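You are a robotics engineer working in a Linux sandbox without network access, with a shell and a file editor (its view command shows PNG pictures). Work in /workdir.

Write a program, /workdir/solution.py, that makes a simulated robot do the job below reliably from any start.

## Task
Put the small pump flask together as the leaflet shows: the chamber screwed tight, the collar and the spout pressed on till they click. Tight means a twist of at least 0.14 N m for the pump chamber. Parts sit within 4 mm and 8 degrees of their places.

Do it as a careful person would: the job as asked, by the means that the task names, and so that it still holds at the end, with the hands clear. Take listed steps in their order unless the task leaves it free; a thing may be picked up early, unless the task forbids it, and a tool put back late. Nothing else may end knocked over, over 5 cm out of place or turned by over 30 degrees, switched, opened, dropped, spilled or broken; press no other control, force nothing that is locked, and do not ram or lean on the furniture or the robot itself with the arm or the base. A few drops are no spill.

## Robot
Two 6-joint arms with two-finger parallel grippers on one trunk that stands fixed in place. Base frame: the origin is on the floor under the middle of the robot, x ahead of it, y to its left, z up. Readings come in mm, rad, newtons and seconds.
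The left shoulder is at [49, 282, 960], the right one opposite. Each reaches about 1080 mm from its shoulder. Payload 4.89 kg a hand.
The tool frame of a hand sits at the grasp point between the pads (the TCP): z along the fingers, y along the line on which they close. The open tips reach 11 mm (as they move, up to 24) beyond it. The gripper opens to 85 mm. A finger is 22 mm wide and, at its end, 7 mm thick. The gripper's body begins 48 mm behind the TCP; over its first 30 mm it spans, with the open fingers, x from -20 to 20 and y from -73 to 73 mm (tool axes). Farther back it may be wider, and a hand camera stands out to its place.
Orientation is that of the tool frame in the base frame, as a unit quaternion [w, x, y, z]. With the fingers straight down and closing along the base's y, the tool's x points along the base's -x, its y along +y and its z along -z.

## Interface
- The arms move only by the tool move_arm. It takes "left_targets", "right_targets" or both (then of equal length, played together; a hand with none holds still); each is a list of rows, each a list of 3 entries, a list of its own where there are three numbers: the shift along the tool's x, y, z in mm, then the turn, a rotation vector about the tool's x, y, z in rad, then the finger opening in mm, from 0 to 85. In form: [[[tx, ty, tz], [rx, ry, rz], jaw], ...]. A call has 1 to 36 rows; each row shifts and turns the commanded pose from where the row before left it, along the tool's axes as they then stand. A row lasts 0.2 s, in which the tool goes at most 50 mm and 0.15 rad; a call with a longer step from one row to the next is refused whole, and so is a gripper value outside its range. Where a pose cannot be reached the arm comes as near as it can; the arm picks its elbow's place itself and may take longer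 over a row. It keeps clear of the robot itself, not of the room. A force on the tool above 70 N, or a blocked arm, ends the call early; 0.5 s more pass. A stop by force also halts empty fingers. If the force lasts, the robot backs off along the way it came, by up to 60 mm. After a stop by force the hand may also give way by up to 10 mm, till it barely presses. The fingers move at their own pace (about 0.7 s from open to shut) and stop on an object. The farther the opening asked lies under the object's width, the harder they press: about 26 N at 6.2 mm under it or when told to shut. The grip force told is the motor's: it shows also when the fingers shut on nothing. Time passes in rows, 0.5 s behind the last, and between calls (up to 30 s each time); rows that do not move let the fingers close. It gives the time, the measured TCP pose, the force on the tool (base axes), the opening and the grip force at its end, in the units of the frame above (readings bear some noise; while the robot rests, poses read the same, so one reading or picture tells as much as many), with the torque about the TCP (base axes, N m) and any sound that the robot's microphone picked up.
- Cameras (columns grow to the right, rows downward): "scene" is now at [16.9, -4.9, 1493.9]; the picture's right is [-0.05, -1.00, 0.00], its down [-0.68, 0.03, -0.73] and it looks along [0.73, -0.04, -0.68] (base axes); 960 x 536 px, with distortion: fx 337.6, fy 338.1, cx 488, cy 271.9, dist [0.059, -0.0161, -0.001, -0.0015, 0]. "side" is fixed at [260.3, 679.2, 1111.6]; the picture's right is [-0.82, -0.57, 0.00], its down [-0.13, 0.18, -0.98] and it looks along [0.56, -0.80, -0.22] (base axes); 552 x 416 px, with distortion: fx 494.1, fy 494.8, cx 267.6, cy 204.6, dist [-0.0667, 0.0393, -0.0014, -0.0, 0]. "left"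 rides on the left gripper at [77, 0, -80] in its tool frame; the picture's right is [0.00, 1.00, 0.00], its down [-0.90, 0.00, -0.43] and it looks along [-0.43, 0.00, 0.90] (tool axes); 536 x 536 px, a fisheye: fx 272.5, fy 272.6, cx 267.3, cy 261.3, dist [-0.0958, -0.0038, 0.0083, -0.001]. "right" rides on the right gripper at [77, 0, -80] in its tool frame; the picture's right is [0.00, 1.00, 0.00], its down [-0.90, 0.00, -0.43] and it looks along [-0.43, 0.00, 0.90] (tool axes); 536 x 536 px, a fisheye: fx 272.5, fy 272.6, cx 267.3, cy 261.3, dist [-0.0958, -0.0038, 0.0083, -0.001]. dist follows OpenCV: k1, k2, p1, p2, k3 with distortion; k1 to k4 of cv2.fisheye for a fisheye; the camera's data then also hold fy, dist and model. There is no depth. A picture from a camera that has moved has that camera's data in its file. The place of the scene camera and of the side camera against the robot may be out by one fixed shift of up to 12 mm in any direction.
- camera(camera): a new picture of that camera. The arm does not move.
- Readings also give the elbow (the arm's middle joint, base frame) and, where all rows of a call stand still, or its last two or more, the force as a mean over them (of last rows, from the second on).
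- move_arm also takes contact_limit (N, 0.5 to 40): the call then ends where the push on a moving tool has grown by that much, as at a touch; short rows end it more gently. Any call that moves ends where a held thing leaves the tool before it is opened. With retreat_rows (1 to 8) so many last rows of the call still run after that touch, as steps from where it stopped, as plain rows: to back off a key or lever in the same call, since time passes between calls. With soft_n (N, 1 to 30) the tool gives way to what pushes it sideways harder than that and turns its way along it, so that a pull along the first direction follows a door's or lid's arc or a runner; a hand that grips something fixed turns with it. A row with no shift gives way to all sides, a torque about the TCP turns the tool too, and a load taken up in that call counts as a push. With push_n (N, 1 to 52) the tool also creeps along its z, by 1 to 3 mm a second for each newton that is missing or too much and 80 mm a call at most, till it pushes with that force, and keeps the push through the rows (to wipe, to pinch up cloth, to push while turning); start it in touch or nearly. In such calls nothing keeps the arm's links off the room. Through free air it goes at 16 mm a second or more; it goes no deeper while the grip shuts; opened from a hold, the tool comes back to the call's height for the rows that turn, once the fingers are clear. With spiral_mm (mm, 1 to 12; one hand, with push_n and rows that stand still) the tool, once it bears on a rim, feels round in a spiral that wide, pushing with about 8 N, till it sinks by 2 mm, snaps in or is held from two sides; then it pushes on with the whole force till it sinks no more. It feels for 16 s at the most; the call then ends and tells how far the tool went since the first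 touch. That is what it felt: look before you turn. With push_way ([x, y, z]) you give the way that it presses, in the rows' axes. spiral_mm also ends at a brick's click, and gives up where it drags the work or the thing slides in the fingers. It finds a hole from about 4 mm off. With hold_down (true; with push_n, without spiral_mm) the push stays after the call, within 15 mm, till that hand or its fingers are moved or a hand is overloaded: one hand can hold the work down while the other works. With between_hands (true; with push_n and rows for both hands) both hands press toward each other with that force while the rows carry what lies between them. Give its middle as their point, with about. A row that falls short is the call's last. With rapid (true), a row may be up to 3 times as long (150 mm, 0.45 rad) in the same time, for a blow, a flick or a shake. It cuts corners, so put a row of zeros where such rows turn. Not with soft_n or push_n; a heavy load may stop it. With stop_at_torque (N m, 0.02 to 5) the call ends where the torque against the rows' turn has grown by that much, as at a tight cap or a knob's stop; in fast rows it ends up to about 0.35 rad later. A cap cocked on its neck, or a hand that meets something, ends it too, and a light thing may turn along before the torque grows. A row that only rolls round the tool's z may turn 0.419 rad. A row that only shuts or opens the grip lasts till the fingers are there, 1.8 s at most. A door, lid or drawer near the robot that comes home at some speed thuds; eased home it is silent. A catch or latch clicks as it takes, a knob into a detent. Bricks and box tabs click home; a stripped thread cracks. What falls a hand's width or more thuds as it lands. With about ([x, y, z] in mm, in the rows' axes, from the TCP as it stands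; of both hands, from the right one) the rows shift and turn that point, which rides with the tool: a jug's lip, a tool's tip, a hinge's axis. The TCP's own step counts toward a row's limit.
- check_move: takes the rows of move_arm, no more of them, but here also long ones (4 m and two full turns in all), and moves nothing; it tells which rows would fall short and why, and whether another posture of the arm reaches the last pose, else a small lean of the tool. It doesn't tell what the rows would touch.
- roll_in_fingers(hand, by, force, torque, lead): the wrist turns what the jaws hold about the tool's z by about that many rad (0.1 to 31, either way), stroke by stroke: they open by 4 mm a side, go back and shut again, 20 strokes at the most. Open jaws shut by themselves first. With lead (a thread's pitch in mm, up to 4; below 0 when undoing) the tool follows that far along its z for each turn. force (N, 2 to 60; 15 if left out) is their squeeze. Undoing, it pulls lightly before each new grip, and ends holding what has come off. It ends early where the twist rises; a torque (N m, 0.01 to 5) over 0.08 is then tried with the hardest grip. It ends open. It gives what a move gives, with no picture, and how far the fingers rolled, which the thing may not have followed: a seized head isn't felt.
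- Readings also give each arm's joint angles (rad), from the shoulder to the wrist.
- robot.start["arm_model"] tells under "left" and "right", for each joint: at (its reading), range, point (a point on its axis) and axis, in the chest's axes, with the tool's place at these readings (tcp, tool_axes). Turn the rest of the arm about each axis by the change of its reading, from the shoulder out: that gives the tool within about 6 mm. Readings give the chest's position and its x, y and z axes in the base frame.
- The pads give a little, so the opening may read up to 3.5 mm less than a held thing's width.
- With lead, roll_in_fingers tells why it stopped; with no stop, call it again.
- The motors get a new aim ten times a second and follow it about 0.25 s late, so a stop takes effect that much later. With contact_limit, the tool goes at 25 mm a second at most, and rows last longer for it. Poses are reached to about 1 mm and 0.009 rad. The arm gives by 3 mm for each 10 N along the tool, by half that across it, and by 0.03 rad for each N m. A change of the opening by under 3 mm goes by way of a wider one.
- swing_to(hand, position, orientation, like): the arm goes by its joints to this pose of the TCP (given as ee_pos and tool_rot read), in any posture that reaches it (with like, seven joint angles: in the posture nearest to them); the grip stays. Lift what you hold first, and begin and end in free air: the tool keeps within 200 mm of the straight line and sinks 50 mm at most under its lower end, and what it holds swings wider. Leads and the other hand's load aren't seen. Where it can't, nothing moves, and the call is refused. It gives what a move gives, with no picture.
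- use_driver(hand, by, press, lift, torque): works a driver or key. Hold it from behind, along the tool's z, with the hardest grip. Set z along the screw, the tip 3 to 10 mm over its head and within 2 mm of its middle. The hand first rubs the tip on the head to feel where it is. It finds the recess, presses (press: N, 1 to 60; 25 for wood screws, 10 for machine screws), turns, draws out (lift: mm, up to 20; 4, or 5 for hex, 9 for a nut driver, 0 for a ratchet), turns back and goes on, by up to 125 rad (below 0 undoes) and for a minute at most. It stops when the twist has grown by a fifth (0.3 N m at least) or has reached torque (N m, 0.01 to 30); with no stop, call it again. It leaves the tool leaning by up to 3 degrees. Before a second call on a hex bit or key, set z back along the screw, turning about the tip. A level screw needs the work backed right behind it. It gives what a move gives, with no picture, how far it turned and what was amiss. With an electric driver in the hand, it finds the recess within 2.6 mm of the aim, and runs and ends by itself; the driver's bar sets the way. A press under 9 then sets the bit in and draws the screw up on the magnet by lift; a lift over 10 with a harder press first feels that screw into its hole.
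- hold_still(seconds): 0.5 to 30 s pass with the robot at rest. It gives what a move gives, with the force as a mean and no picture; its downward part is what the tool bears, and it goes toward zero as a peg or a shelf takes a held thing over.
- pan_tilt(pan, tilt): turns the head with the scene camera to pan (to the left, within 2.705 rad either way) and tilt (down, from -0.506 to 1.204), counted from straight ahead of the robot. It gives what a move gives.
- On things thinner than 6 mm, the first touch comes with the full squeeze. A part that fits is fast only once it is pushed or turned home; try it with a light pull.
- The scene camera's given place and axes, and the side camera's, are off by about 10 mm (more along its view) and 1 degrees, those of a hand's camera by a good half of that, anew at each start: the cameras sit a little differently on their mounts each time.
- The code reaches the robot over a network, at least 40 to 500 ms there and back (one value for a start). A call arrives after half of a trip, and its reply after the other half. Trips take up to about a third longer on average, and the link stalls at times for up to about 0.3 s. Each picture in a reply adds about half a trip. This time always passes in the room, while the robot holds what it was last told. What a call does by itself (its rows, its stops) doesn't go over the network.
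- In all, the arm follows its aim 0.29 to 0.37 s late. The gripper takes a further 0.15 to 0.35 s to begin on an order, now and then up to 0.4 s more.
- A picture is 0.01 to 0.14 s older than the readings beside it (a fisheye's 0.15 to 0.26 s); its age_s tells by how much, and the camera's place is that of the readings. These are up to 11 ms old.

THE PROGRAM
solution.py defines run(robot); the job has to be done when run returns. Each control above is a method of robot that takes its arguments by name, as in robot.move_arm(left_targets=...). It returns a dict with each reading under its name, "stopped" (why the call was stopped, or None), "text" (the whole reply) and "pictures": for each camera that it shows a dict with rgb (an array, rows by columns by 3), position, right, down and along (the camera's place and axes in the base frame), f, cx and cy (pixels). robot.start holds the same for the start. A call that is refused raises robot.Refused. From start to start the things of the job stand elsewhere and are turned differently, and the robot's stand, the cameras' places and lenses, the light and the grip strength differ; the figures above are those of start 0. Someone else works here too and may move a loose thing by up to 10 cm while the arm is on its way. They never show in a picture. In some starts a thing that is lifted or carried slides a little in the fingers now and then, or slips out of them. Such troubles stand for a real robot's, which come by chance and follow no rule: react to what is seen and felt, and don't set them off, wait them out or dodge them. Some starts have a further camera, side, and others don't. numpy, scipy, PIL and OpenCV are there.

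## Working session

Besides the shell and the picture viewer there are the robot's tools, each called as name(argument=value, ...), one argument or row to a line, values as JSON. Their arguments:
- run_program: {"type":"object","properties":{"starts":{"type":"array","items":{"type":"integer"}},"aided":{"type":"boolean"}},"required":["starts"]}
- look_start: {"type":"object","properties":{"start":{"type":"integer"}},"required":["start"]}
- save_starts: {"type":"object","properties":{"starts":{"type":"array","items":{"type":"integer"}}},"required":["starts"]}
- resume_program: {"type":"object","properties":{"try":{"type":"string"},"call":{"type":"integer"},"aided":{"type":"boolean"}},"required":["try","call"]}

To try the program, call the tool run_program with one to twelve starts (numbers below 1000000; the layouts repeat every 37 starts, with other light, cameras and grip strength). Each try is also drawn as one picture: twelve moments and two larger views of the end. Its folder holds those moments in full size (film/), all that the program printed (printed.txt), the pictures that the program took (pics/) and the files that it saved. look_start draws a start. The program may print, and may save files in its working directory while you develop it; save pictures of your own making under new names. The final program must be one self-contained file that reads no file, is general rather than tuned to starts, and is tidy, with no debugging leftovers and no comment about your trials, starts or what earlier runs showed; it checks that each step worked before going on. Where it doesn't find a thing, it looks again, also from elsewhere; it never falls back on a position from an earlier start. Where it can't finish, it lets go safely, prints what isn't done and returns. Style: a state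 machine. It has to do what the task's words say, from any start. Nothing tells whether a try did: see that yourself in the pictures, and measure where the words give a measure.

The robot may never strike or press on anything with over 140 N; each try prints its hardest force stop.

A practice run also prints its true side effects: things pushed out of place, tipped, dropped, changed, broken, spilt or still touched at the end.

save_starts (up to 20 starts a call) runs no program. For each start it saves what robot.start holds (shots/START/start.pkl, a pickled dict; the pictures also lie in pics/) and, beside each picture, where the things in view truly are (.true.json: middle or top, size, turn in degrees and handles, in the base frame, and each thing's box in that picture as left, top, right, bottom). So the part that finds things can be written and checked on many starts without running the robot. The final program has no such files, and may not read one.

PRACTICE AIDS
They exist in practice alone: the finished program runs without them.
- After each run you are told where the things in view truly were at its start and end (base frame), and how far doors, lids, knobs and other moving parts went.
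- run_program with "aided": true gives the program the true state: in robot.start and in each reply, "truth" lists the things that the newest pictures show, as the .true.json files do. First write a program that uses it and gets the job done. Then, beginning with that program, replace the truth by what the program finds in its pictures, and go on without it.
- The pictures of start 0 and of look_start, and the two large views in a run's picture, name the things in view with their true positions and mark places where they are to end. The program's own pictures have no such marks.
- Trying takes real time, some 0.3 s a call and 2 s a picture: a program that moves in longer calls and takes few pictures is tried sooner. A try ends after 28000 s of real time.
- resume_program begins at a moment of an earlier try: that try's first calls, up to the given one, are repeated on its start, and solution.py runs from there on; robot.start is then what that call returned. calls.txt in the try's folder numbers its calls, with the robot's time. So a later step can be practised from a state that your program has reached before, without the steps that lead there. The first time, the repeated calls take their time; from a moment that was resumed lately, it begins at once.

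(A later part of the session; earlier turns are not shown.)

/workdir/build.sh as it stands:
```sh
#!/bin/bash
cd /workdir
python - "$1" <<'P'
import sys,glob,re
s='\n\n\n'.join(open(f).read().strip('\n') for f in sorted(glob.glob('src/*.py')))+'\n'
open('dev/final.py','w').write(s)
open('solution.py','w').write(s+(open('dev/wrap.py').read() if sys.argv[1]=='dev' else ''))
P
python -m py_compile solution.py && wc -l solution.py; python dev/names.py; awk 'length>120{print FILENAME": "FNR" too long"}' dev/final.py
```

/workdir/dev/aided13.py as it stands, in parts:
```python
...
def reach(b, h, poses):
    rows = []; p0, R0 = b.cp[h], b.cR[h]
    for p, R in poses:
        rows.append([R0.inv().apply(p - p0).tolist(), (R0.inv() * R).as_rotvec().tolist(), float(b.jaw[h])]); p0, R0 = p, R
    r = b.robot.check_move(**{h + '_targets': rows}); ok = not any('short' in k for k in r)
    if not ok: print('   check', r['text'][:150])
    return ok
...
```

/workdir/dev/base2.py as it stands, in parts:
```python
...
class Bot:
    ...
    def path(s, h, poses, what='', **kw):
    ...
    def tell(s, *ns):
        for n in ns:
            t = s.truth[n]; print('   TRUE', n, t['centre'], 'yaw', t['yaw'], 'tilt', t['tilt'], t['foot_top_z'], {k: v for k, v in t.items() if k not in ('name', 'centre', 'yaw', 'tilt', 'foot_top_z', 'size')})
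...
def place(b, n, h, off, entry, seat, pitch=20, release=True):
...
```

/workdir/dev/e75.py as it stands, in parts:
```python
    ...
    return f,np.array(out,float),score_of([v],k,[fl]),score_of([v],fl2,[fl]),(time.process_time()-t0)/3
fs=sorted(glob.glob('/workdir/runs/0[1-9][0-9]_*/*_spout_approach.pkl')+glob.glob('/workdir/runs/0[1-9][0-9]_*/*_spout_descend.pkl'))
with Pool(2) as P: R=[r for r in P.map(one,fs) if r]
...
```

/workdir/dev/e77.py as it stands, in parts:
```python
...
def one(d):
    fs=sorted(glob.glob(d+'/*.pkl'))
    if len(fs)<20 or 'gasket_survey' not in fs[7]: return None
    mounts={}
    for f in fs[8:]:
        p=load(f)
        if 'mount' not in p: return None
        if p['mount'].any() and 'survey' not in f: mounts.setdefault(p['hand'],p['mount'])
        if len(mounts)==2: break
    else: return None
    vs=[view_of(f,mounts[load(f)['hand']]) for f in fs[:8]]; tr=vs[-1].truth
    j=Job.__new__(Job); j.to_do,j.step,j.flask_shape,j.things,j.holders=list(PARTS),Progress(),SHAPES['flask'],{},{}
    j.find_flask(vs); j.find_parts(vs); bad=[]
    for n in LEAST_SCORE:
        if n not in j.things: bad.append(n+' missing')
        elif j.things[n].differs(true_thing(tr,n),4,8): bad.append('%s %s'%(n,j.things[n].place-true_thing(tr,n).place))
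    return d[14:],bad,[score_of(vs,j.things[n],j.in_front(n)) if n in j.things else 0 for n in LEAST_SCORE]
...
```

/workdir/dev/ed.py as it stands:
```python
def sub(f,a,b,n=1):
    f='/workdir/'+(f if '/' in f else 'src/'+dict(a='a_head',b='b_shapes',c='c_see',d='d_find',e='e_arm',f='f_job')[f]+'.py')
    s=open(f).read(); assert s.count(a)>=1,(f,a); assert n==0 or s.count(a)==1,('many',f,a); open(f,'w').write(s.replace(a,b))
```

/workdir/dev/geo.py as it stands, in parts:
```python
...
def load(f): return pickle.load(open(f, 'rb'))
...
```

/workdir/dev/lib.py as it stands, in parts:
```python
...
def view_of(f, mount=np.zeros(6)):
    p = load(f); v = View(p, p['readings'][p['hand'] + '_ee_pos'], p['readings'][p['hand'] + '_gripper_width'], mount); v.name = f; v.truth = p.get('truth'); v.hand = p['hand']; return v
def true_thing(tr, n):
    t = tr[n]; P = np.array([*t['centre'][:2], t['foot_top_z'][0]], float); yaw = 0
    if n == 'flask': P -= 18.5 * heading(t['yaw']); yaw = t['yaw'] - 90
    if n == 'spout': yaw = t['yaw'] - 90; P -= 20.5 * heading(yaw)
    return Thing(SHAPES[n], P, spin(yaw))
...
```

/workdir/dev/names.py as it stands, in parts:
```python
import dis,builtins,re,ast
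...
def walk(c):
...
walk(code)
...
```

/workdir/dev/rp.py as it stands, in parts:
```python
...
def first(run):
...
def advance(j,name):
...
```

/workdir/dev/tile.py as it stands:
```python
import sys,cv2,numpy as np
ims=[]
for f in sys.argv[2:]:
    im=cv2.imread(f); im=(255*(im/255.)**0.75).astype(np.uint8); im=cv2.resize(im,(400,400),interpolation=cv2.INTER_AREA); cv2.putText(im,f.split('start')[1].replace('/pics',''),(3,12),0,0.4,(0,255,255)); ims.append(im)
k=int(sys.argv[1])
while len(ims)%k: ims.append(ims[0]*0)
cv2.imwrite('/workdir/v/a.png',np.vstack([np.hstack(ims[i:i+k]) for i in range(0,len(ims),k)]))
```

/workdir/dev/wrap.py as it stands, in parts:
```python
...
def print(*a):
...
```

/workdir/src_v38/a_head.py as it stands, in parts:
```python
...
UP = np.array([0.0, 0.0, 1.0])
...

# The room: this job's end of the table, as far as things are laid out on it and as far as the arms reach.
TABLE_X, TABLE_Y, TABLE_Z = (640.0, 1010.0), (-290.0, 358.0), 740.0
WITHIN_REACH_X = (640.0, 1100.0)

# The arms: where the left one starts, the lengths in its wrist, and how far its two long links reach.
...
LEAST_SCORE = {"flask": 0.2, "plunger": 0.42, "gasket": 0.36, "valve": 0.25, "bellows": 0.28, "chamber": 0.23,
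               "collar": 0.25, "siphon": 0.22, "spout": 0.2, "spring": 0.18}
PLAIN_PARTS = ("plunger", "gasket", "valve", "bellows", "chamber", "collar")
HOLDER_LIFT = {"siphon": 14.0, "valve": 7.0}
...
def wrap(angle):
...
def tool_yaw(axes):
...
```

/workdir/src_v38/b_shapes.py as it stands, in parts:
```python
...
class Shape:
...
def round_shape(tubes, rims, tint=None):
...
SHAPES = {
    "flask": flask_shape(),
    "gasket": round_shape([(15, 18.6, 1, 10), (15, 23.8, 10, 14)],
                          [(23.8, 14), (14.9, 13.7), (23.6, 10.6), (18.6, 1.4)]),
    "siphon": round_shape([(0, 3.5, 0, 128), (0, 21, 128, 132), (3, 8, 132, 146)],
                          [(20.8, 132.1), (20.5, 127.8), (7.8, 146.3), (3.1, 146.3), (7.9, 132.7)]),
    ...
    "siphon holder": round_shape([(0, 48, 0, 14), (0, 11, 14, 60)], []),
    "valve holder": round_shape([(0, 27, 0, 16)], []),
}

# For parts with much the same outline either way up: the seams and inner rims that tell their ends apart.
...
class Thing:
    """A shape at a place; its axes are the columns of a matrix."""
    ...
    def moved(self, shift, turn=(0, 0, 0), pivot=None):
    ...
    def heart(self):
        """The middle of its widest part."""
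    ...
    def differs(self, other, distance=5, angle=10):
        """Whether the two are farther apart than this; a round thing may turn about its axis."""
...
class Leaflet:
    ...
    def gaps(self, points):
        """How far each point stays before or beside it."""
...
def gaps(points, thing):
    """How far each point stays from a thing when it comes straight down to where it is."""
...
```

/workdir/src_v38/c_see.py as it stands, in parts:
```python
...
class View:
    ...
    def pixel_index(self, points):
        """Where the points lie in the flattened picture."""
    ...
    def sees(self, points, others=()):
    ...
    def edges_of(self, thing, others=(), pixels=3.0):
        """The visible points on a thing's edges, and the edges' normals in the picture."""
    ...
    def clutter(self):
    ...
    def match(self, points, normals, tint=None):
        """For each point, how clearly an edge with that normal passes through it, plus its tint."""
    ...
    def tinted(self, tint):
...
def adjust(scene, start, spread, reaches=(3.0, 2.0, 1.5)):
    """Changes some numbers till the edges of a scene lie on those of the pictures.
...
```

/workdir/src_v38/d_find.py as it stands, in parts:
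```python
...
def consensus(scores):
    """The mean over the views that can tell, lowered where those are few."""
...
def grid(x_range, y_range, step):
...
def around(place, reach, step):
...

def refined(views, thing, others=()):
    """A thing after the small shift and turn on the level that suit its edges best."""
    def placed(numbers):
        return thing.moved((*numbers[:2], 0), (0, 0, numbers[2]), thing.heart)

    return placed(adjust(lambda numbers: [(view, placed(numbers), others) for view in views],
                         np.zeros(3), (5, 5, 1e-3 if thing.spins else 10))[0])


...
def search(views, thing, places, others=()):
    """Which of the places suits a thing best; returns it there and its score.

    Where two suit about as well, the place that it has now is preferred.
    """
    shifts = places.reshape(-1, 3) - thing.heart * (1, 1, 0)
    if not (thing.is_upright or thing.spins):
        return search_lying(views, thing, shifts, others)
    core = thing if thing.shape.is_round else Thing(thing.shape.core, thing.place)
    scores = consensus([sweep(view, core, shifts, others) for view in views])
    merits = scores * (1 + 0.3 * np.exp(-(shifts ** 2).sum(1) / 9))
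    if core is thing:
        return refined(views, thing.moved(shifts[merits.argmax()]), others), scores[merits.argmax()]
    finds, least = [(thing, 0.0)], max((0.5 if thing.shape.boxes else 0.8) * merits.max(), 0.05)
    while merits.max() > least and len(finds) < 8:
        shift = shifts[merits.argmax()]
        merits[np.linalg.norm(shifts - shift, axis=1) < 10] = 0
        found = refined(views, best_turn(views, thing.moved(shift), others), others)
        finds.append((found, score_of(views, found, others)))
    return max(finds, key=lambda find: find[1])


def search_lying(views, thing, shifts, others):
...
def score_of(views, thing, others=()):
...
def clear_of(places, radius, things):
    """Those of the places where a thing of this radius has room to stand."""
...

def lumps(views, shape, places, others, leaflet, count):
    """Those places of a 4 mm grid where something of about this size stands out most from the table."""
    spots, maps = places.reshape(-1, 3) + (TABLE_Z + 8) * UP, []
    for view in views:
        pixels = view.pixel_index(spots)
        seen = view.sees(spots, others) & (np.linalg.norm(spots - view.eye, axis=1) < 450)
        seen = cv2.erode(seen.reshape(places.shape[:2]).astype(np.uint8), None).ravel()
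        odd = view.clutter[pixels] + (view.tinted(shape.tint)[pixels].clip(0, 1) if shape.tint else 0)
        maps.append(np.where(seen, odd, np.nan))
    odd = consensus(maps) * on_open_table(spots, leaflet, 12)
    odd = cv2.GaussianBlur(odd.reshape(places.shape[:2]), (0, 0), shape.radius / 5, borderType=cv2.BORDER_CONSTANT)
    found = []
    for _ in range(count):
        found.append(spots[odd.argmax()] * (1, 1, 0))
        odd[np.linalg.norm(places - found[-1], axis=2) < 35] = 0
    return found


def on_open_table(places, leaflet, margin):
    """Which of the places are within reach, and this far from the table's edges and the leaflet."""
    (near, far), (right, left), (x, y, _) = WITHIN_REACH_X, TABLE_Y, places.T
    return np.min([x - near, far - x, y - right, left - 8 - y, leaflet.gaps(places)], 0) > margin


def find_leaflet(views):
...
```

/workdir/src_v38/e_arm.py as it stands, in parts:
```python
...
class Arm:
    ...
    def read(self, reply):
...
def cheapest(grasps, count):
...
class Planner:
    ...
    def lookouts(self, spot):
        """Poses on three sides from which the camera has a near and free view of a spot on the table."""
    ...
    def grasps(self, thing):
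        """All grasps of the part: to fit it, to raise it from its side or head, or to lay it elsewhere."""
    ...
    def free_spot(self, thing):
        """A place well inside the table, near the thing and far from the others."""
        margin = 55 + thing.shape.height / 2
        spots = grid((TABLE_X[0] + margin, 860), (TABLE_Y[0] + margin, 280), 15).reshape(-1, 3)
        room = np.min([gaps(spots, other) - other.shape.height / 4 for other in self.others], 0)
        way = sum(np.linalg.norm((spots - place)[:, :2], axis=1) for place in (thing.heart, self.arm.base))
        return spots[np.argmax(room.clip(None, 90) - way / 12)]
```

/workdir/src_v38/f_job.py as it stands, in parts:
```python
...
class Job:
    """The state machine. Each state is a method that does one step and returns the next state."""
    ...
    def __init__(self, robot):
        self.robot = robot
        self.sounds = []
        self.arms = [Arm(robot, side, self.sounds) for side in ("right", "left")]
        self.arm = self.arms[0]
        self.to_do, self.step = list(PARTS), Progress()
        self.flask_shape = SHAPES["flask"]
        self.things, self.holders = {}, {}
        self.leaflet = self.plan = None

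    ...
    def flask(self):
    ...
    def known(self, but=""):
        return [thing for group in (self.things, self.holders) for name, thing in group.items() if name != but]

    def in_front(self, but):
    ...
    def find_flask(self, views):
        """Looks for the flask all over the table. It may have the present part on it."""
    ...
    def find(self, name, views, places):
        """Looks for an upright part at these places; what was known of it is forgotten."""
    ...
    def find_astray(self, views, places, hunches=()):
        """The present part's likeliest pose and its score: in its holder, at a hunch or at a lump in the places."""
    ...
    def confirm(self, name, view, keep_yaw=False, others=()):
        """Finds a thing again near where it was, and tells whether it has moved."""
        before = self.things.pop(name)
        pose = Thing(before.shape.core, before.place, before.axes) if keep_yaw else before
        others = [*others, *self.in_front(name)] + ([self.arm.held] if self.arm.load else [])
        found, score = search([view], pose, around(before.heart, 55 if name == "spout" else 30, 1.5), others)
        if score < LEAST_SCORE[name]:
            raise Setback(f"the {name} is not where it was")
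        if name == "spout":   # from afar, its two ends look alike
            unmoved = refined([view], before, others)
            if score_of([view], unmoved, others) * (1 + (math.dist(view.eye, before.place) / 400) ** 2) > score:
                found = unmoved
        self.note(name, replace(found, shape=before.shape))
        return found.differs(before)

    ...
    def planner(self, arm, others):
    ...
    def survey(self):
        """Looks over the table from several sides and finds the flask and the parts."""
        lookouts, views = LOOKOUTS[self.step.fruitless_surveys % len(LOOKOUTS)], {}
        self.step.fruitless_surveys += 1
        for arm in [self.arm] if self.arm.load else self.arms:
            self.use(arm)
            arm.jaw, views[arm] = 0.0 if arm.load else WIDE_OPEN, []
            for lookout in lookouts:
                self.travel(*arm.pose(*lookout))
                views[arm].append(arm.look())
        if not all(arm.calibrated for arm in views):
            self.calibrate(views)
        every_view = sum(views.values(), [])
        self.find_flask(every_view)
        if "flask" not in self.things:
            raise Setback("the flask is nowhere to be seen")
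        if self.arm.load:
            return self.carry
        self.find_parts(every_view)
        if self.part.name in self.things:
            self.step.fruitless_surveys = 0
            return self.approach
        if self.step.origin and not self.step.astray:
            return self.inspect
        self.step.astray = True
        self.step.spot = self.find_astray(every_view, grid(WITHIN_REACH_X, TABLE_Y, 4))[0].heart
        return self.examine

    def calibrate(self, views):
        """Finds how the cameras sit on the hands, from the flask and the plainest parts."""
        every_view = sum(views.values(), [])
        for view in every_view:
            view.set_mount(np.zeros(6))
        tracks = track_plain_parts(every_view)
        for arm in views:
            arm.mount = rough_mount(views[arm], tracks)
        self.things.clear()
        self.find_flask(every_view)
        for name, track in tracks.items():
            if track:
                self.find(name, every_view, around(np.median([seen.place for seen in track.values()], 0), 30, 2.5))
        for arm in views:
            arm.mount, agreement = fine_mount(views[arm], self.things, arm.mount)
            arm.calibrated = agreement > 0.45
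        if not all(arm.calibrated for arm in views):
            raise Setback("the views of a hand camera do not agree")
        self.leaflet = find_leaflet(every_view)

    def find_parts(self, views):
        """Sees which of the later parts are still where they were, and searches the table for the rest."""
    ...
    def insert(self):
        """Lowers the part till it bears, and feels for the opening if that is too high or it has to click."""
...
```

View /workdir/v/a.png

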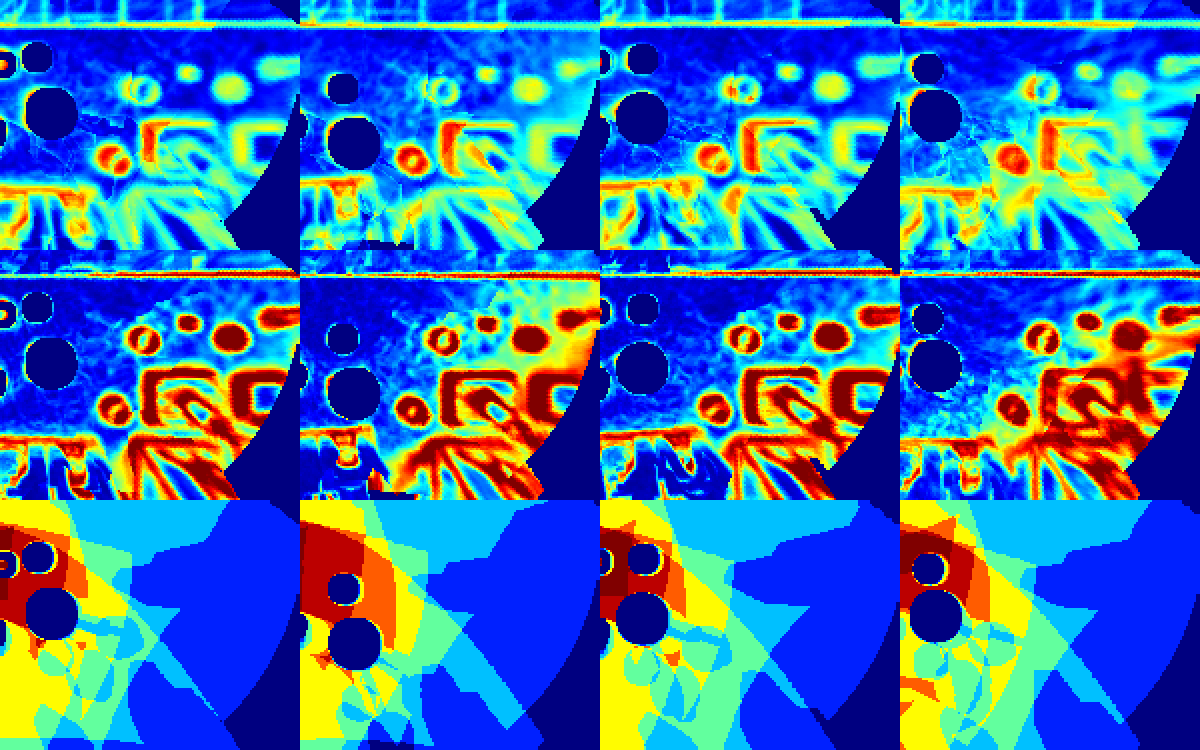

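```bash
cd /workdir && export OMP_NUM_THREADS=1 && grep -A22 "== examine spring" runs/037_start237/log.txt | grep "seek\|TRUE\|NOTE\|==" | cut -c1-150; python - <<'P'
import sys; sys.path.insert(0,'dev')
from ed import sub
sub('a', '''# The room: this job's end of the table, as far as things are laid out on it and as far as the arms reach.
TABLE_X, TABLE_Y, TABLE_Z = (640.0, 1010.0), (-290.0, 358.0), 740.0
WITHIN_REACH_X = (640.0, 1100.0)
''', '''# The room: this job's end of the table, as far as things are laid out on it and as far as the arms reach.
TABLE_X, TABLE_Y, TABLE_Z = (640.0, 1010.0), (-290.0, 358.0), 740.0
WITHIN_REACH_X, WITHIN_REACH_Y = (640.0, 1100.0), (-290.0, 490.0)
''')
sub('a', '''PLAIN_PARTS =''', '''LEAST_CLOSE_SCORE = {**LEAST_SCORE, "valve": 0.42, "spring": 0.22}
PLAIN_PARTS =''')
sub('b', '''    "valve holder": round_shape([(0, 27, 0, 16)], []),
''', '''    "valve holder": round_shape([(0, 27, 0, 16)], []),
    "bystander": round_shape([(0, 22, 0, 20)], []),
''')
sub('d', '''def lumps(views, shape, places, others, leaflet, count):
    """Those places of a 4 mm grid where something of about this size stands out most from the table."""
    spots, maps = places.reshape(-1, 3) + (TABLE_Z + 8) * UP, []
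    for view in views:
        pixels = view.pixel_index(spots)
        seen = view.sees(spots, others) & (np.linalg.norm(spots - view.eye, axis=1) < 450)
        seen = cv2.erode(seen.reshape(places.shape[:2]).astype(np.uint8), None).ravel()
        odd = view.clutter[pixels] + (view.tinted(shape.tint)[pixels].clip(0, 1) if shape.tint else 0)
        maps.append(np.where(seen, odd, np.nan))
    odd = consensus(maps) * on_open_table(spots, leaflet, 12)
''', '''def oddness(view, places, others, tint=None, farthest=450):
    """How much the picture differs from bare table at each place of a grid; nan where it can't tell."""
    spots = places.reshape(-1, 3) + (TABLE_Z + 8) * UP
    pixels = view.pixel_index(spots)
    seen = view.sees(spots, others) & (np.linalg.norm(spots - view.eye, axis=1) < farthest)
    seen = cv2.erode(seen.reshape(places.shape[:2]).astype(np.uint8), None).ravel()
    return np.where(seen, view.clutter[pixels] + (view.tinted(tint)[pixels].clip(0, 1) if tint else 0), np.nan)


def find_bystanders(views, others):
    """Discs that cover whatever lies on the table beyond this job's end of it."""
    places = grid((TABLE_X[0] + 25, WITHIN_REACH_X[1]), (TABLE_Y[1], WITHIN_REACH_Y[1] + 50), 4)
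    odd = np.nan_to_num(np.fmin.reduce([oddness(view, places, others, farthest=650) for view in views]))
    spots, shape, discs = places.reshape(-1, 3) + TABLE_Z * UP, SHAPES["bystander"], []
    while odd.max() > 0.58:
        discs.append(Thing(shape, spots[odd.argmax()]))
        odd[np.linalg.norm(spots - discs[-1].place, axis=1) < shape.radius + 2] = 0
    return discs


def lumps(views, shape, places, others, leaflet, count):
    """Those places of a 4 mm grid where something of about this size stands out most from the table."""
    spots = places.reshape(-1, 3)
    odd = consensus([oddness(view, places, others, shape.tint) for view in views]) * on_open_table(spots, leaflet, 12)
''')
sub('d', "found.append(spots[odd.argmax()] * (1, 1, 0))", "found.append(spots[odd.argmax()])")
sub('d', '''WITHIN_REACH_X, TABLE_Y, places.T
    return np.min([x - near, far - x, y - right, left - 8 - y, leaflet.gaps(places)], 0) > margin''',
'''WITHIN_REACH_X, WITHIN_REACH_Y, places.T
    return np.min([x - near, far - x, y - right, left - y, leaflet.gaps(places + (TABLE_Z + 8) * UP)], 0) > margin''')
sub('f', '''        self.things, self.holders = {}, {}
''', '''        self.things, self.holders, self.bystanders = {}, {}, []
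''')
sub('f', '''        return [thing for group in (self.things, self.holders) for name, thing in group.items() if name != but]
''', '''        """The things of the job and, while a part may have fallen among them, the bystanders."""
        own = [thing for group in (self.things, self.holders) for name, thing in group.items() if name != but]
        return own + self.bystanders if self.step.astray else own
''')
sub('f', "grid(WITHIN_REACH_X, TABLE_Y, 4)", "grid(WITHIN_REACH_X, WITHIN_REACH_Y, 4)")
sub('f', '''        self.leaflet = find_leaflet(every_view)
''', '''        self.leaflet, self.bystanders = find_leaflet(every_view), find_bystanders(every_view, self.known())
''')
sub('f', '''        if score < LEAST_SCORE[name]:
            self.step.empty.append(spot)''', '''        if score < LEAST_CLOSE_SCORE[name] or not len(clear_of(found.heart, 7, self.known())):
            self.step.empty.append(spot)''')
P
grep -n "on_open_table\|self.known(" src/*.py | cut -c1-170
```

```text
== examine spring @247
     seek spring 0.18 [751.3 -53.3 740. ] y-0 
     seek spring 0.17 [753.8 -39.1 751.8] y-100 axis [-0.2 -1.   0. ]
   -> flask err [ 0.1 -0.4  0. ] y-0 spring err [-0.7  0.7  0. ] tilt 180 TRUE [752.0, -54.0, 757.0] tilt 180 cpu 1
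== approach spring @258
     seek spring 0.35 [754.  -53.7 740. ] y-0 
== descend spring @262
src/d_find.py:175:    odd = consensus([oddness(view, places, others, shape.tint) for view in views]) * on_open_table(spots, leaflet, 12)
src/d_find.py:184:def on_open_table(places, leaflet, margin):
src/f_job.py:72:        return [thing for thing in self.known(but) if thing.shape.height > 35]
src/f_job.py:97:        places = clear_of(places, SHAPES[name].radius, self.known(name))
src/f_job.py:106:        views = [view.without(self.known(name)) for view in views]
src/f_job.py:107:        spots = lumps(views, SHAPES[name], places, self.known(name), self.leaflet, 3 + len(empty))
src/f_job.py:110:        near = clear_of(near[on_open_table(near, self.leaflet, -5)], 6, self.known(name))
src/f_job.py:149:        return max(TABLE_Z + self.flask_shape.height, TABLE_Z + 160, *(thing.top for thing in self.known())) + HEADROOM
src/f_job.py:189:        others = [] if self.on_flask(thing) else self.known(name)
src/f_job.py:210:            goal = goal.lying(self.planner(arm, self.known()).free_spot(goal))
src/f_job.py:267:        self.leaflet, self.bystanders = find_leaflet(every_view), find_bystanders(every_view, self.known())
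src/f_job.py:288:        planner = self.planner(self.arm, self.known())
src/f_job.py:294:        if score < LEAST_CLOSE_SCORE[name] or not len(clear_of(found.heart, 7, self.known())):
```

```bash
cd /workdir && export OMP_NUM_THREADS=1 && python - <<'P'
import sys; sys.path.insert(0,'dev')
from ed import sub
sub('a', ''', "valve": 0.42, "spring": 0.22}''', ''', "valve": 0.42}   # from near by, wood and brass pass the valve's''')
sub('f', "clear_of(found.heart, 7, self.known()))", "clear_of(found.heart, 7, self.known(name)))")
sub('f', "self.leaflet, -5)", "self.leaflet, -3)")
sub('b', '''        """How far each point stays before or beside it."""''', '''        """How far each point stays before it or to its right; to its left stands another job's."""''')
sub('b', "np.abs(aside) - self.HALF_WIDTH", "-aside - self.HALF_WIDTH")
sub('a', "# from near by, wood and brass pass the valve's", "# seen closely, wood and brass are somewhat like the valve")
P
cat > dev/e97.py <<'P'
exec(open('/workdir/dev/rp.py').read())
from multiprocessing import Pool
def one(c):
    run,name,groups=c; j=first(run); t=time.time(); j.bystanders=find_bystanders(j.first,j.known()); out=[f'{run} bystanders {len(j.bystanders)} {time.time()-t:.1f}s '+' '.join('%d,%d'%tuple(b.place[:2]) for b in j.bystanders if b.place[0]<980)]
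    advance(j,name); j.things.pop(name); j.step.astray=True
    for g in groups:
        V=[j.view(k) for k in g]; t=time.time()
        if len(g)==3: spot=V[0].tcp*(1,1,0); f,s=j.find_astray(V,around(spot,120,4),[spot])
        else: f,s=j.find_astray(V,grid(WITHIN_REACH_X,WITHIN_REACH_Y,4))
        out.append(f'  {g[0]} n{len(g)} found {f.heart} ax {f.axes[:,2]} score {s:.2f} clear {len(clear_of(f.heart,7,j.known(name)))} {time.time()-t:.1f}s')
        if s>0.25 and f.heart[1]>340:
            t=time.time(); G=cheapest(j.planner(j.arms[1],j.known(name)).grasps(f),3); out.append(f'    plan {time.time()-t:.1f}s {[(round(x.cost),x.goal and x.goal.place) for x in G]} lookouts {len(j.planner(j.arms[1],j.known()).lookouts(f.heart))}')
    return out
C=[('038_start30','valve',[(215,221,226),(262,264,266,268,271,274,276,278),(301,303,305,307,311,313,315,317)]),('038_start29','valve',[(230,232,234,236,239,241,244,246),(249,254,258),(315,317,319,321,324,326,328,331),(335,341,346),(353,358,363)]),('038_start28','spring',[(259,261,263,265,269,271,273,275),(294,296,298,300,304,306,308,310),(453,457,461),(466,471,475)]),('038_start22','spout',[])]
with Pool(2) as P: R=P.map(one,C,1)
for o in R: print(*o,sep='\n')
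P
time python dev/e97.py; ls runs/038_start22/pics/*.png | xargs -n1 basename | tr '\n' ' ' | sed 's/.png//g; s/_left/l/g; s/_right/r/g' | cut -c330-
```

```text
038_start30 bystanders 29 0.6s 737,522 785,458 929,394 857,450 765,418 905,362 909,514 921,454 893,450 885,530 845,538 897,386 845,478 941,470 977,510 977,474 845,510 977,446 929,530 889,498 789,418
  215 n3 found [668.13 366.59 746.8 ] ax [-0.27 -0.96  0.  ] score 0.50 clear 1 1.6s
    plan 0.4s [(166, array([718.32, 152.96, 746.8 ])), (171, array([714.41, 139.26, 746.8 ])), (173, array([718.32, 152.96, 746.8 ]))] lookouts 3
  262 n8 found [667.96 364.83 746.8 ] ax [-0.35 -0.94  0.  ] score 0.36 clear 1 4.6s
    plan 0.4s [(167, array([718.56, 151.79, 746.8 ])), (171, array([713.52, 138.46, 746.8 ])), (172, array([718.56, 151.79, 746.8 ]))] lookouts 3
  301 n8 found [669.82 362.88 746.8 ] ax [ 0.97 -0.24  0.  ] score 0.41 clear 1 4.2s
    plan 0.4s [(43, None), (177, array([718.2 , 153.41, 746.8 ])), (178, array([701.03, 135.68, 746.8 ]))] lookouts 3
038_start29 bystanders 37 0.6s 849,494 849,534 741,522 929,394 789,458 893,530 781,414 909,358 901,382 901,450 937,438 849,462 761,430 865,442 897,506 921,514 945,462 937,370 765,454 801,434 893,482
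  230 n8 found [960.86  97.06 746.8 ] ax [-0.54 -0.84  0.  ] score 0.33 clear 1 5.1s
  249 n3 found [962.41  98.76 746.8 ] ax [-0.44 -0.9   0.  ] score 0.52 clear 1 1.5s
  315 n8 found [776.54 234.54 744.75] ax [ 0.  0. -1.] score 0.15 clear 1 4.7s
  335 n3 found [755.34 224.86 746.8 ] ax [-0.19 -0.98  0.  ] score 0.15 clear 1 1.6s
  353 n3 found [788.99 235.74 746.8 ] ax [ 0.98 -0.19  0.  ] score 0.16 clear 1 1.5s
038_start28 bystanders 31 0.4s 845,510 845,486 741,522 845,534 933,390 769,418 897,382 921,450 861,450 789,458 897,454 905,358 889,526 925,522 905,506 945,450 765,458
  259 n8 found [701.93  17.94 751.8 ] ax [0.76 0.65 0.  ] score 0.15 clear 1 5.5s
  294 n8 found [798.73 -36.43 751.8 ] ax [-0.25  0.97  0.  ] score 0.12 clear 1 4.5s
  453 n3 found [718.79  -1.51 751.8 ] ax [-0.62  0.79  0.  ] score 0.23 clear 0 1.5s
  466 n3 found [697.89  16.32 751.8 ] ax [-0.66  0.75  0.  ] score 0.26 clear 1 1.9s
038_start22 bystanders 33 0.4s 845,530 933,386 905,510 789,454 737,518 889,530 945,466 929,522 757,422 857,450 781,414 977,486 921,438 753,538 929,362 905,390 897,358 881,506 893,450 949,538 953,502 977,510 969,462 841,470 765,458 897,486
307r 313r 317r 324r 328r 331r 336r 338r 340r 342r 345l 347l 349l 351l 356r 359r 363r 365r 367r 370r 373l 375l 377l 379l 384r 387r 391r 405r 408r 415r 420r 426r 430r 432r 434r 436r 438r 441l 443l 446l 448l 453r 459r 464r 468r 471r 476r 490r 496r 501r 505r 508r 513r 519r 523r 529r 
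real	0m28.484s
user	0m42.383s
sys	0m1.238s
```

```bash
cd /workdir && export OMP_NUM_THREADS=1 && python - <<'P'
import sys; sys.path.insert(0,'dev')
from ed import sub
sub('f', '''        if score < LEAST_CLOSE_SCORE[name] or not len(clear_of(found.heart, 7, self.known(name))):
''', '''        room = min(SHAPES[name].radius, 11)
        if score < LEAST_CLOSE_SCORE[name] or not len(clear_of(found.heart, room, self.things.values())):
''')
P
P=runs/038_start22/pics; python dev/tile.py 3 $P/{331,359,384,387,391,405,408,453,471}_right.png; cat > dev/e98.py <<'P'
exec(open('/workdir/dev/rp.py').read())
j=first('038_start22'); print(j.things['spout'].place,j.things['spout'].yaw); advance(j,'spout')
for g in [(336,338,340,342,345,347,349,351),(363,365,367,370,373,375,377,379),(432,434,436,438,441,443,446,448)]:
    V=[j.view(k) for k in g]; j.find_flask(V); j.find_parts(V); t=j.things.get('spout'); print(g[0],j.flask.place,j.flask.yaw,t and (t.place,t.yaw,score_of(V,t,[j.flask])))
for k in (331,356,359,384,387,391,405,408,415,420,426,453,468,471,476,490,505,508): v=j.view(k); print(k,v.tcp,round(tool_yaw(v.tool_axes)))
P
python dev/e98.py
```

```text
[739.57   9.77 740.  ] 101.9562661524457
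336 [827.32  17.52 740.  ] 174.0118362627617 (array([727.47,  48.31, 740.  ]), -76.1232830380728, np.float64(0.27892155572772026))
363 [827.39  17.38 740.  ] 173.78156729121352 (array([727.73,  49.18, 740.  ]), -76.20875286860344, np.float64(0.26519077457487583))
432 [827.36  17.46 740.  ] 173.84552000179542 (array([ 663.55, -162.86,  740.  ]), 11.916670831234152, np.float64(0.2797174572944641))
331 [731.3   27.47 822.59] 11
356 [ 726.35   28.41 1024.48] 9
359 [728.64  30.15 817.95] 7
384 [ 725.98   28.6  1023.8 ] -179
387 [725.98  28.42 820.61] -178
391 [726.44  27.94 765.5 ] -178
405 [ 695.39 -153.25 1023.76] 16
408 [ 694.7  -154.3   826.95] 15
415 [ 705.72 -151.31  815.38] -27
420 [ 707.81 -149.48  813.46] 23
426 [ 706.15 -150.87  816.49] 72
453 [ 664.07 -163.07  816.07] -27
468 [ 684.37 -161.94 1024.07] -258
471 [ 685.28 -164.09  823.  ] -259
476 [ 684.15 -163.51  766.73] -257
490 [ 706.19 -181.28  816.04] -29
505 [ 703.27 -189.65 1023.75] 70
508 [ 703.69 -191.24  827.47] 71
```

View /workdir/v/a.png

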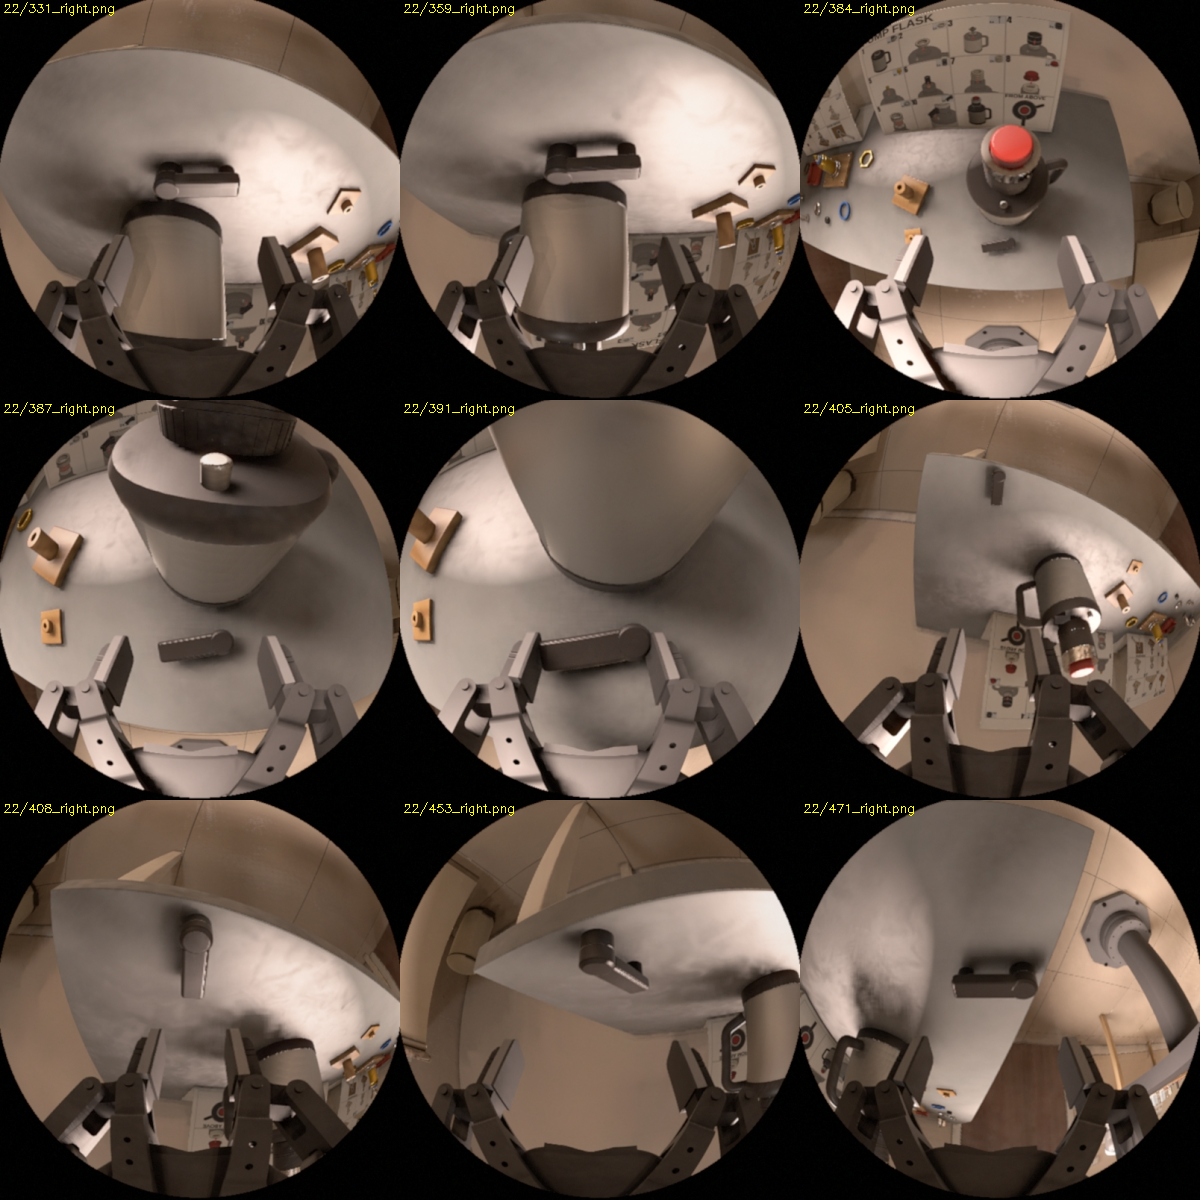

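```bash
cd /workdir && export OMP_NUM_THREADS=1 && cat > dev/e99.py <<'P'
exec(open('/workdir/dev/rp.py').read())
from multiprocessing import Pool
def flip(t): return t.moved(0,(0,0,180),t.place+20*t.axes[:,0])
def agree(V,t,O):
    return adjust(lambda n:[(v,t.moved((*n[:2],0),(0,0,n[2]),t.heart),O) for v in V],np.zeros(3),(5,5,10),(1.5,))[1]
HUB=Shape([(0,10.5,1,21,0)],[(10,22,0)])
def hub(V,t,O):
    m=[v.match(*v.edges_of(Thing(Shape([],[(10,22,0)]),t.place,t.axes),O,1.5)) for v in V]; return np.hstack([0,*m]).mean()
def measures(V,t,O):
    V=[v for v in V if math.dist(v.eye,t.place)<450]
    a,b=refined(V,t,O),refined(V,flip(t),O)
    return [f(V,a,O)/max(f(V,b,O),1e-3) for f in (score_of,agree,hub)]
def one(d):
    if d.startswith('038'):
        j=first(d); t=j.things['spout']; O=[j.flask]
        return [(d,'n%d'%g[0],measures([j.view(k) for k in g],t,O)) for g in [(328,),(331,),(356,),(359,),(384,),(387,),(336,338,340,342,345,347,349,351),(363,365,367,370,373,375,377,379)]]+[(d,'first',measures(j.first,t,O))]
    F=sorted(glob.glob(d+'/*.pkl')); M={}; out=[]
    if not F or 'gasket_survey' not in F[0]: return []
    for f in F[8:]:
        if len(M)<2: p=load(f); M.setdefault(p['hand'],p['mount'])
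    for f in F:
        if f.endswith(('spout_approach.pkl','spout_descend.pkl')):
            p=load(f); tr=p['truth']
            if tr['spout']['tilt']<3 and tr['spout']['centre'][2]<760: out.append((d,f.split('_')[-1][:-4],measures([view_of(f,p['mount'])],true_thing(tr,'spout'),[true_thing(tr,'flask')])))
    if len(M)==2:
        tr=load(F[7])['truth']; out.append((d,'survey',measures([view_of(f,M[load(f)['hand']]) for f in F[:8]],true_thing(tr,'spout'),[true_thing(tr,'flask')])))
    return out
D=['038_start22']+[d for d in sorted(glob.glob('runs/0*')) if d[5:8] in ('027','028','029','032','035','037')]
with Pool(2) as P: R=sum(P.map(one,D,1),[])
for r in R[:9]: print(r[1],np.array(r[2]))
for k in ('survey','approach','descend'):
    A=np.array([r[2] for r in R if r[1]==k]); A=np.c_[A,A[:,0]*A[:,1],A[:,0]*A[:,2]**.5,A.prod(1)]
    print(k,len(A),'wrong',(A<1).sum(0),'min',A.min(0),'p10',np.percentile(A,10,axis=0),'z',np.log(A).mean(0)/np.log(A).std(0))
P
time python dev/e99.py
```

```text
n328 [0.95 1.27 1.04]
n331 [1.57 1.61 2.36]
n356 [0.47 1.2  2.  ]
n359 [1.3  1.73 1.24]
n384 [1.09 1.25 0.77]
n387 [1.47 1.51 1.34]
n336 [0.99 1.2  1.14]
n363 [0.93 1.35 1.16]
first [1.09 1.41 1.22]
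survey 72 wrong [0 0 1 0 0 0] min [1.11 1.19 0.93 1.48 1.18 1.62] p10 [1.22 1.34 1.16 1.69 1.36 2.06] z [3.18 5.7  2.28 5.11 3.24 4.07]
approach 96 wrong [3 0 0 0 1 0] min [0.94 1.09 1.03 1.13 0.96 1.16] p10 [1.09 1.24 1.66 1.41 1.49 2.72] z [1.24 3.47 3.21 2.44 2.22 3.34]
descend 85 wrong [0 0 0 0 0 0] min [1.19 1.14 1.19 1.58 1.6  2.54] p10 [1.35 1.33 2.13 1.91 2.   4.28] z [2.48 4.15 3.17 3.76 3.45 4.32]
real	0m28.088s
user	0m34.363s
sys	0m7.414s
```

```bash
cd /workdir && export OMP_NUM_THREADS=1 && python - <<'P'
import sys; sys.path.insert(0,'dev')
from ed import sub
sub('d', '''def refined(views, thing, others=()):
    """A thing after the small shift and turn on the level that suit its edges best."""
    def placed(numbers):
        return thing.moved((*numbers[:2], 0), (0, 0, numbers[2]), thing.heart)

    return placed(adjust(lambda numbers: [(view, placed(numbers), others) for view in views],
                         np.zeros(3), (5, 5, 1e-3 if thing.spins else 10))[0])
''', '''def fit_level(views, thing, others):
    """A thing after the small shift and turn on the level that suit its edges best, and how well they then agree."""
    def placed(numbers):
        return thing.moved((*numbers[:2], 0), (0, 0, numbers[2]), thing.heart)

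    numbers, agreement = adjust(lambda numbers: [(view, placed(numbers), others) for view in views],
                                np.zeros(3), (5, 5, 1e-3 if thing.spins else 10))
    return placed(numbers), agreement


def refined(views, thing, others=()):
    return fit_level(views, thing, others)[0]


def either_way(views, spout, others):
    """The upright spout as it is or turned round, whichever lies more closely on the edges in the near views."""
    views = [view for view in views if math.dist(view.eye, spout.place) < 450] or views
    poses = spout, spout.moved(0, (0, 0, 180), spout.place + 20 * spout.axes[:, 0])
    return max((fit_level(views, refined(views, pose, others), others) for pose in poses), key=lambda fit: fit[1])[0]
''')
sub('d', '''        finds.append((found, score_of(views, found, others)))
    return max(finds, key=lambda find: find[1])
''', '''        finds.append((found, score_of(views, found, others)))
    found, score = max(finds, key=lambda find: find[1])
    return either_way(views, found, others) if thing.shape is SHAPES["spout"] else found, score
''')
sub('f', '''        if name == "spout":   # from afar, its two ends look alike
            unmoved = refined([view], before, others)
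''', '''        if name == "spout":   # from afar, it is easily mistaken
            unmoved = either_way([view], before, others)
''')
sub('e', "margin = 55 + thing.shape.height / 2", "margin = 55 + thing.shape.height / 2 if thing.shape.is_round else 80")
P
cat > dev/e100.py <<'P'
exec(open('/workdir/dev/rp.py').read())
from multiprocessing import Pool
def flip(t): return t.moved(0,(0,0,180),t.place+20*t.axes[:,0])
def err(a,t): return (math.dist(a.place,t.place),abs(wrap(a.yaw-t.yaw))) if a else (99,99)
def conf(j,v,t):
    out=[]
    for s in (t.moved((1,-1,0),(0,0,2)),flip(t)):
        j.things['spout']=s
        try: j.confirm('spout',v)
        except Setback: pass
        out+=err(j.things.get('spout'),t)
    return out
def sur(j,V,t): j.find('spout',V,grid(TABLE_X,TABLE_Y,2.35)); return err(j.things.get('spout'),t)*2
def one(d):
    if d.startswith('038'):
        j=first(d); t=j.things['spout']; advance(j,'spout')
        return [(d,'n%d'%k,conf(j,j.view(k,75),t)) for k in (328,331,356,359,384,387)]+[(d,'n%d'%g[0],sur(j,[j.view(k) for k in g],t)) for g in [(336,338,340,342,345,347,349,351),(363,365,367,370,373,375,377,379)]]
    F=sorted(glob.glob(d+'/*.pkl')); M={}; out=[]; j=Job(Fake)
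    if not F or 'gasket_survey' not in F[0]: return []
    for f in F[8:]:
        if len(M)<2: p=load(f); M.setdefault(p['hand'],p['mount'])
    for f in F:
        if f.endswith(('spout_approach.pkl','spout_descend.pkl')):
            p=load(f); tr=p['truth']; j.things={'flask':true_thing(tr,'flask')}
            if tr['spout']['tilt']<3 and tr['spout']['centre'][2]<760: out.append((f,f.split('_')[-1][:-4],conf(j,view_of(f,p['mount']),true_thing(tr,'spout'))))
    if len(M)==2:
        tr=load(F[7])['truth']; j.things={n:true_thing(tr,n) for n in LEAST_SCORE if n!='spring'}
        out.append((d,'survey',sur(j,[view_of(f,M[load(f)['hand']]) for f in F[:8]],true_thing(tr,'spout'))))
    for f in F:
        if f.endswith('spout_check.pkl'):
            p=load(f); tr=p['truth']
            if abs(tr['spout']['centre'][2]-891)<2:
                fl=Thing(SHAPES['flask'],*p['things']['flask']); t=true_thing(tr,'spout'); a,s=search([view_of(f,p['mount'])],t,around(t.heart,10,1),[fl]); out.append((f,'check',[*err(a,t),s,0]))
    return out
D=['038_start22']+[d for d in sorted(glob.glob('runs/0*')) if d[5:8] in ('029','032','035','037')]
with Pool(2) as P: R=sum(P.map(one,D,1),[])
for r in R[:8]: print(r[1],np.array(r[2]))
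for k in ('survey','approach','descend','check'):
    A=np.array([r[2] for r in R if r[1]==k]); print(k,len(A),'median',np.median(A,0),'max',A.max(0))
for r in R[8:]:
    if r[2][0]>4 or r[2][2]>4: print(r[0],r[1],np.array(r[2]))
P
time python dev/e100.py
```

```text
n328 [1.   1.41 0.97 1.36]
n331 [1.33 0.65 0.76 0.54]
n356 [ 40.29 172.25  40.94 161.33]
n359 [0.65 1.29 0.66 1.31]
n384 [2.29 1.05 2.98 5.05]
n387 [1.32 0.27 1.29 0.32]
n336 [2.45 0.8  2.45 0.8 ]
n363 [0.14 3.76 0.14 3.76]
survey 48 median [0.65 0.38 0.65 0.38] max [1.91 1.24 1.91 1.24]
approach 54 median [0.56 0.51 0.57 0.47] max [ 41.81 176.96  41.55 176.57]
descend 54 median [0.7  0.57 0.56 0.39] max [1.57 3.54 1.7  2.93]
check 42 median [0.73 0.51 0.38 0.  ] max [2.35 1.29 0.46 0.  ]
runs/035_start201/068_spout_approach.pkl approach [  0.94   2.46  41.55 176.57]
runs/035_start203/086_spout_approach.pkl approach [ 41.81 176.96   1.14   1.  ]
real	4m40.765s
user	8m59.511s
sys	0m4.565s
```

```bash
cd /workdir && export OMP_NUM_THREADS=1 && python - <<'P'
import sys; sys.path.insert(0,'dev')
from ed import sub
sub('d', '''def either_way(views, spout, others):''', '''def turned_round(spout):
    return spout.moved(0, (0, 0, 180), spout.place + 20 * spout.axes[:, 0])


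def either_way(views, spout, others):''')
sub('d', '''    poses = spout, spout.moved(0, (0, 0, 180), spout.place + 20 * spout.axes[:, 0])
    return max((fit_level(views, refined(views, pose, others), others) for pose in poses), key=lambda fit: fit[1])[0]
''', '''    fits = [fit_level(views, refined(views, pose, others), others) for pose in (spout, turned_round(spout))]
    return max(fits, key=lambda fit: fit[1])[0]
''')
sub('f', '''        if name == "spout":   # from afar, it is easily mistaken
            unmoved = either_way([view], before, others)
            if score_of([view], unmoved, others) * (1 + (math.dist(view.eye, before.place) / 400) ** 2) > score:
                found = unmoved
''', '''        if name == "spout":   # from afar, its two ends look alike
            unmoved, distance = refined([view], before, others), math.dist(view.eye, before.place)
            if (score_of([view], unmoved, others) * (1 + (distance / 400) ** 2) > score
                    or not turned_round(found).differs(before, 12, 25)):
                found = either_way([view], unmoved, others) if distance < 250 else unmoved
''')
P
sed -e "s/^D=.*/D=['038_start22','runs\/035_start201','runs\/035_start203','runs\/032_start185']/" dev/e100.py > dev/e101.py; time python dev/e101.py; ./build.sh
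```

```text
n328 [  1.08   1.49  39.82 177.91]
n331 [1.31 0.64 0.77 0.58]
n356 [  1.03   2.88  40.36 179.98]
n359 [0.67 1.29 0.66 1.28]
n384 [  2.22   1.24  39.24 179.87]
n387 [1.26 0.38 1.26 0.32]
n336 [2.45 0.8  2.45 0.8 ]
n363 [0.14 3.76 0.14 3.76]
survey 3 median [0.76 0.33 0.76 0.33] max [0.98 0.63 0.98 0.63]
approach 6 median [  0.87   0.53  40.74 178.79] max [  1.14   3.08  41.39 179.94]
descend 6 median [0.39 1.24 0.64 0.52] max [0.82 2.45 1.18 1.78]
check 2 median [0.53 0.47 0.4  0.  ] max [0.76 0.74 0.4  0.  ]
runs/035_start201/065_spout_approach.pkl approach [  0.8    0.53  40.91 177.42]
runs/035_start201/068_spout_approach.pkl approach [  0.95   2.42  41.39 179.7 ]
runs/035_start203/073_spout_approach.pkl approach [  0.47   0.5   40.53 179.94]
runs/035_start203/083_spout_approach.pkl approach [  1.14   0.53  40.57 177.64]
runs/035_start203/086_spout_approach.pkl approach [  1.11   3.08  41.03 178.18]
runs/032_start185/075_spout_approach.pkl approach [  0.29   0.34  40.52 179.4 ]
1669 solution.py
real	0m47.631s
user	1m27.572s
sys	0m0.976s
```

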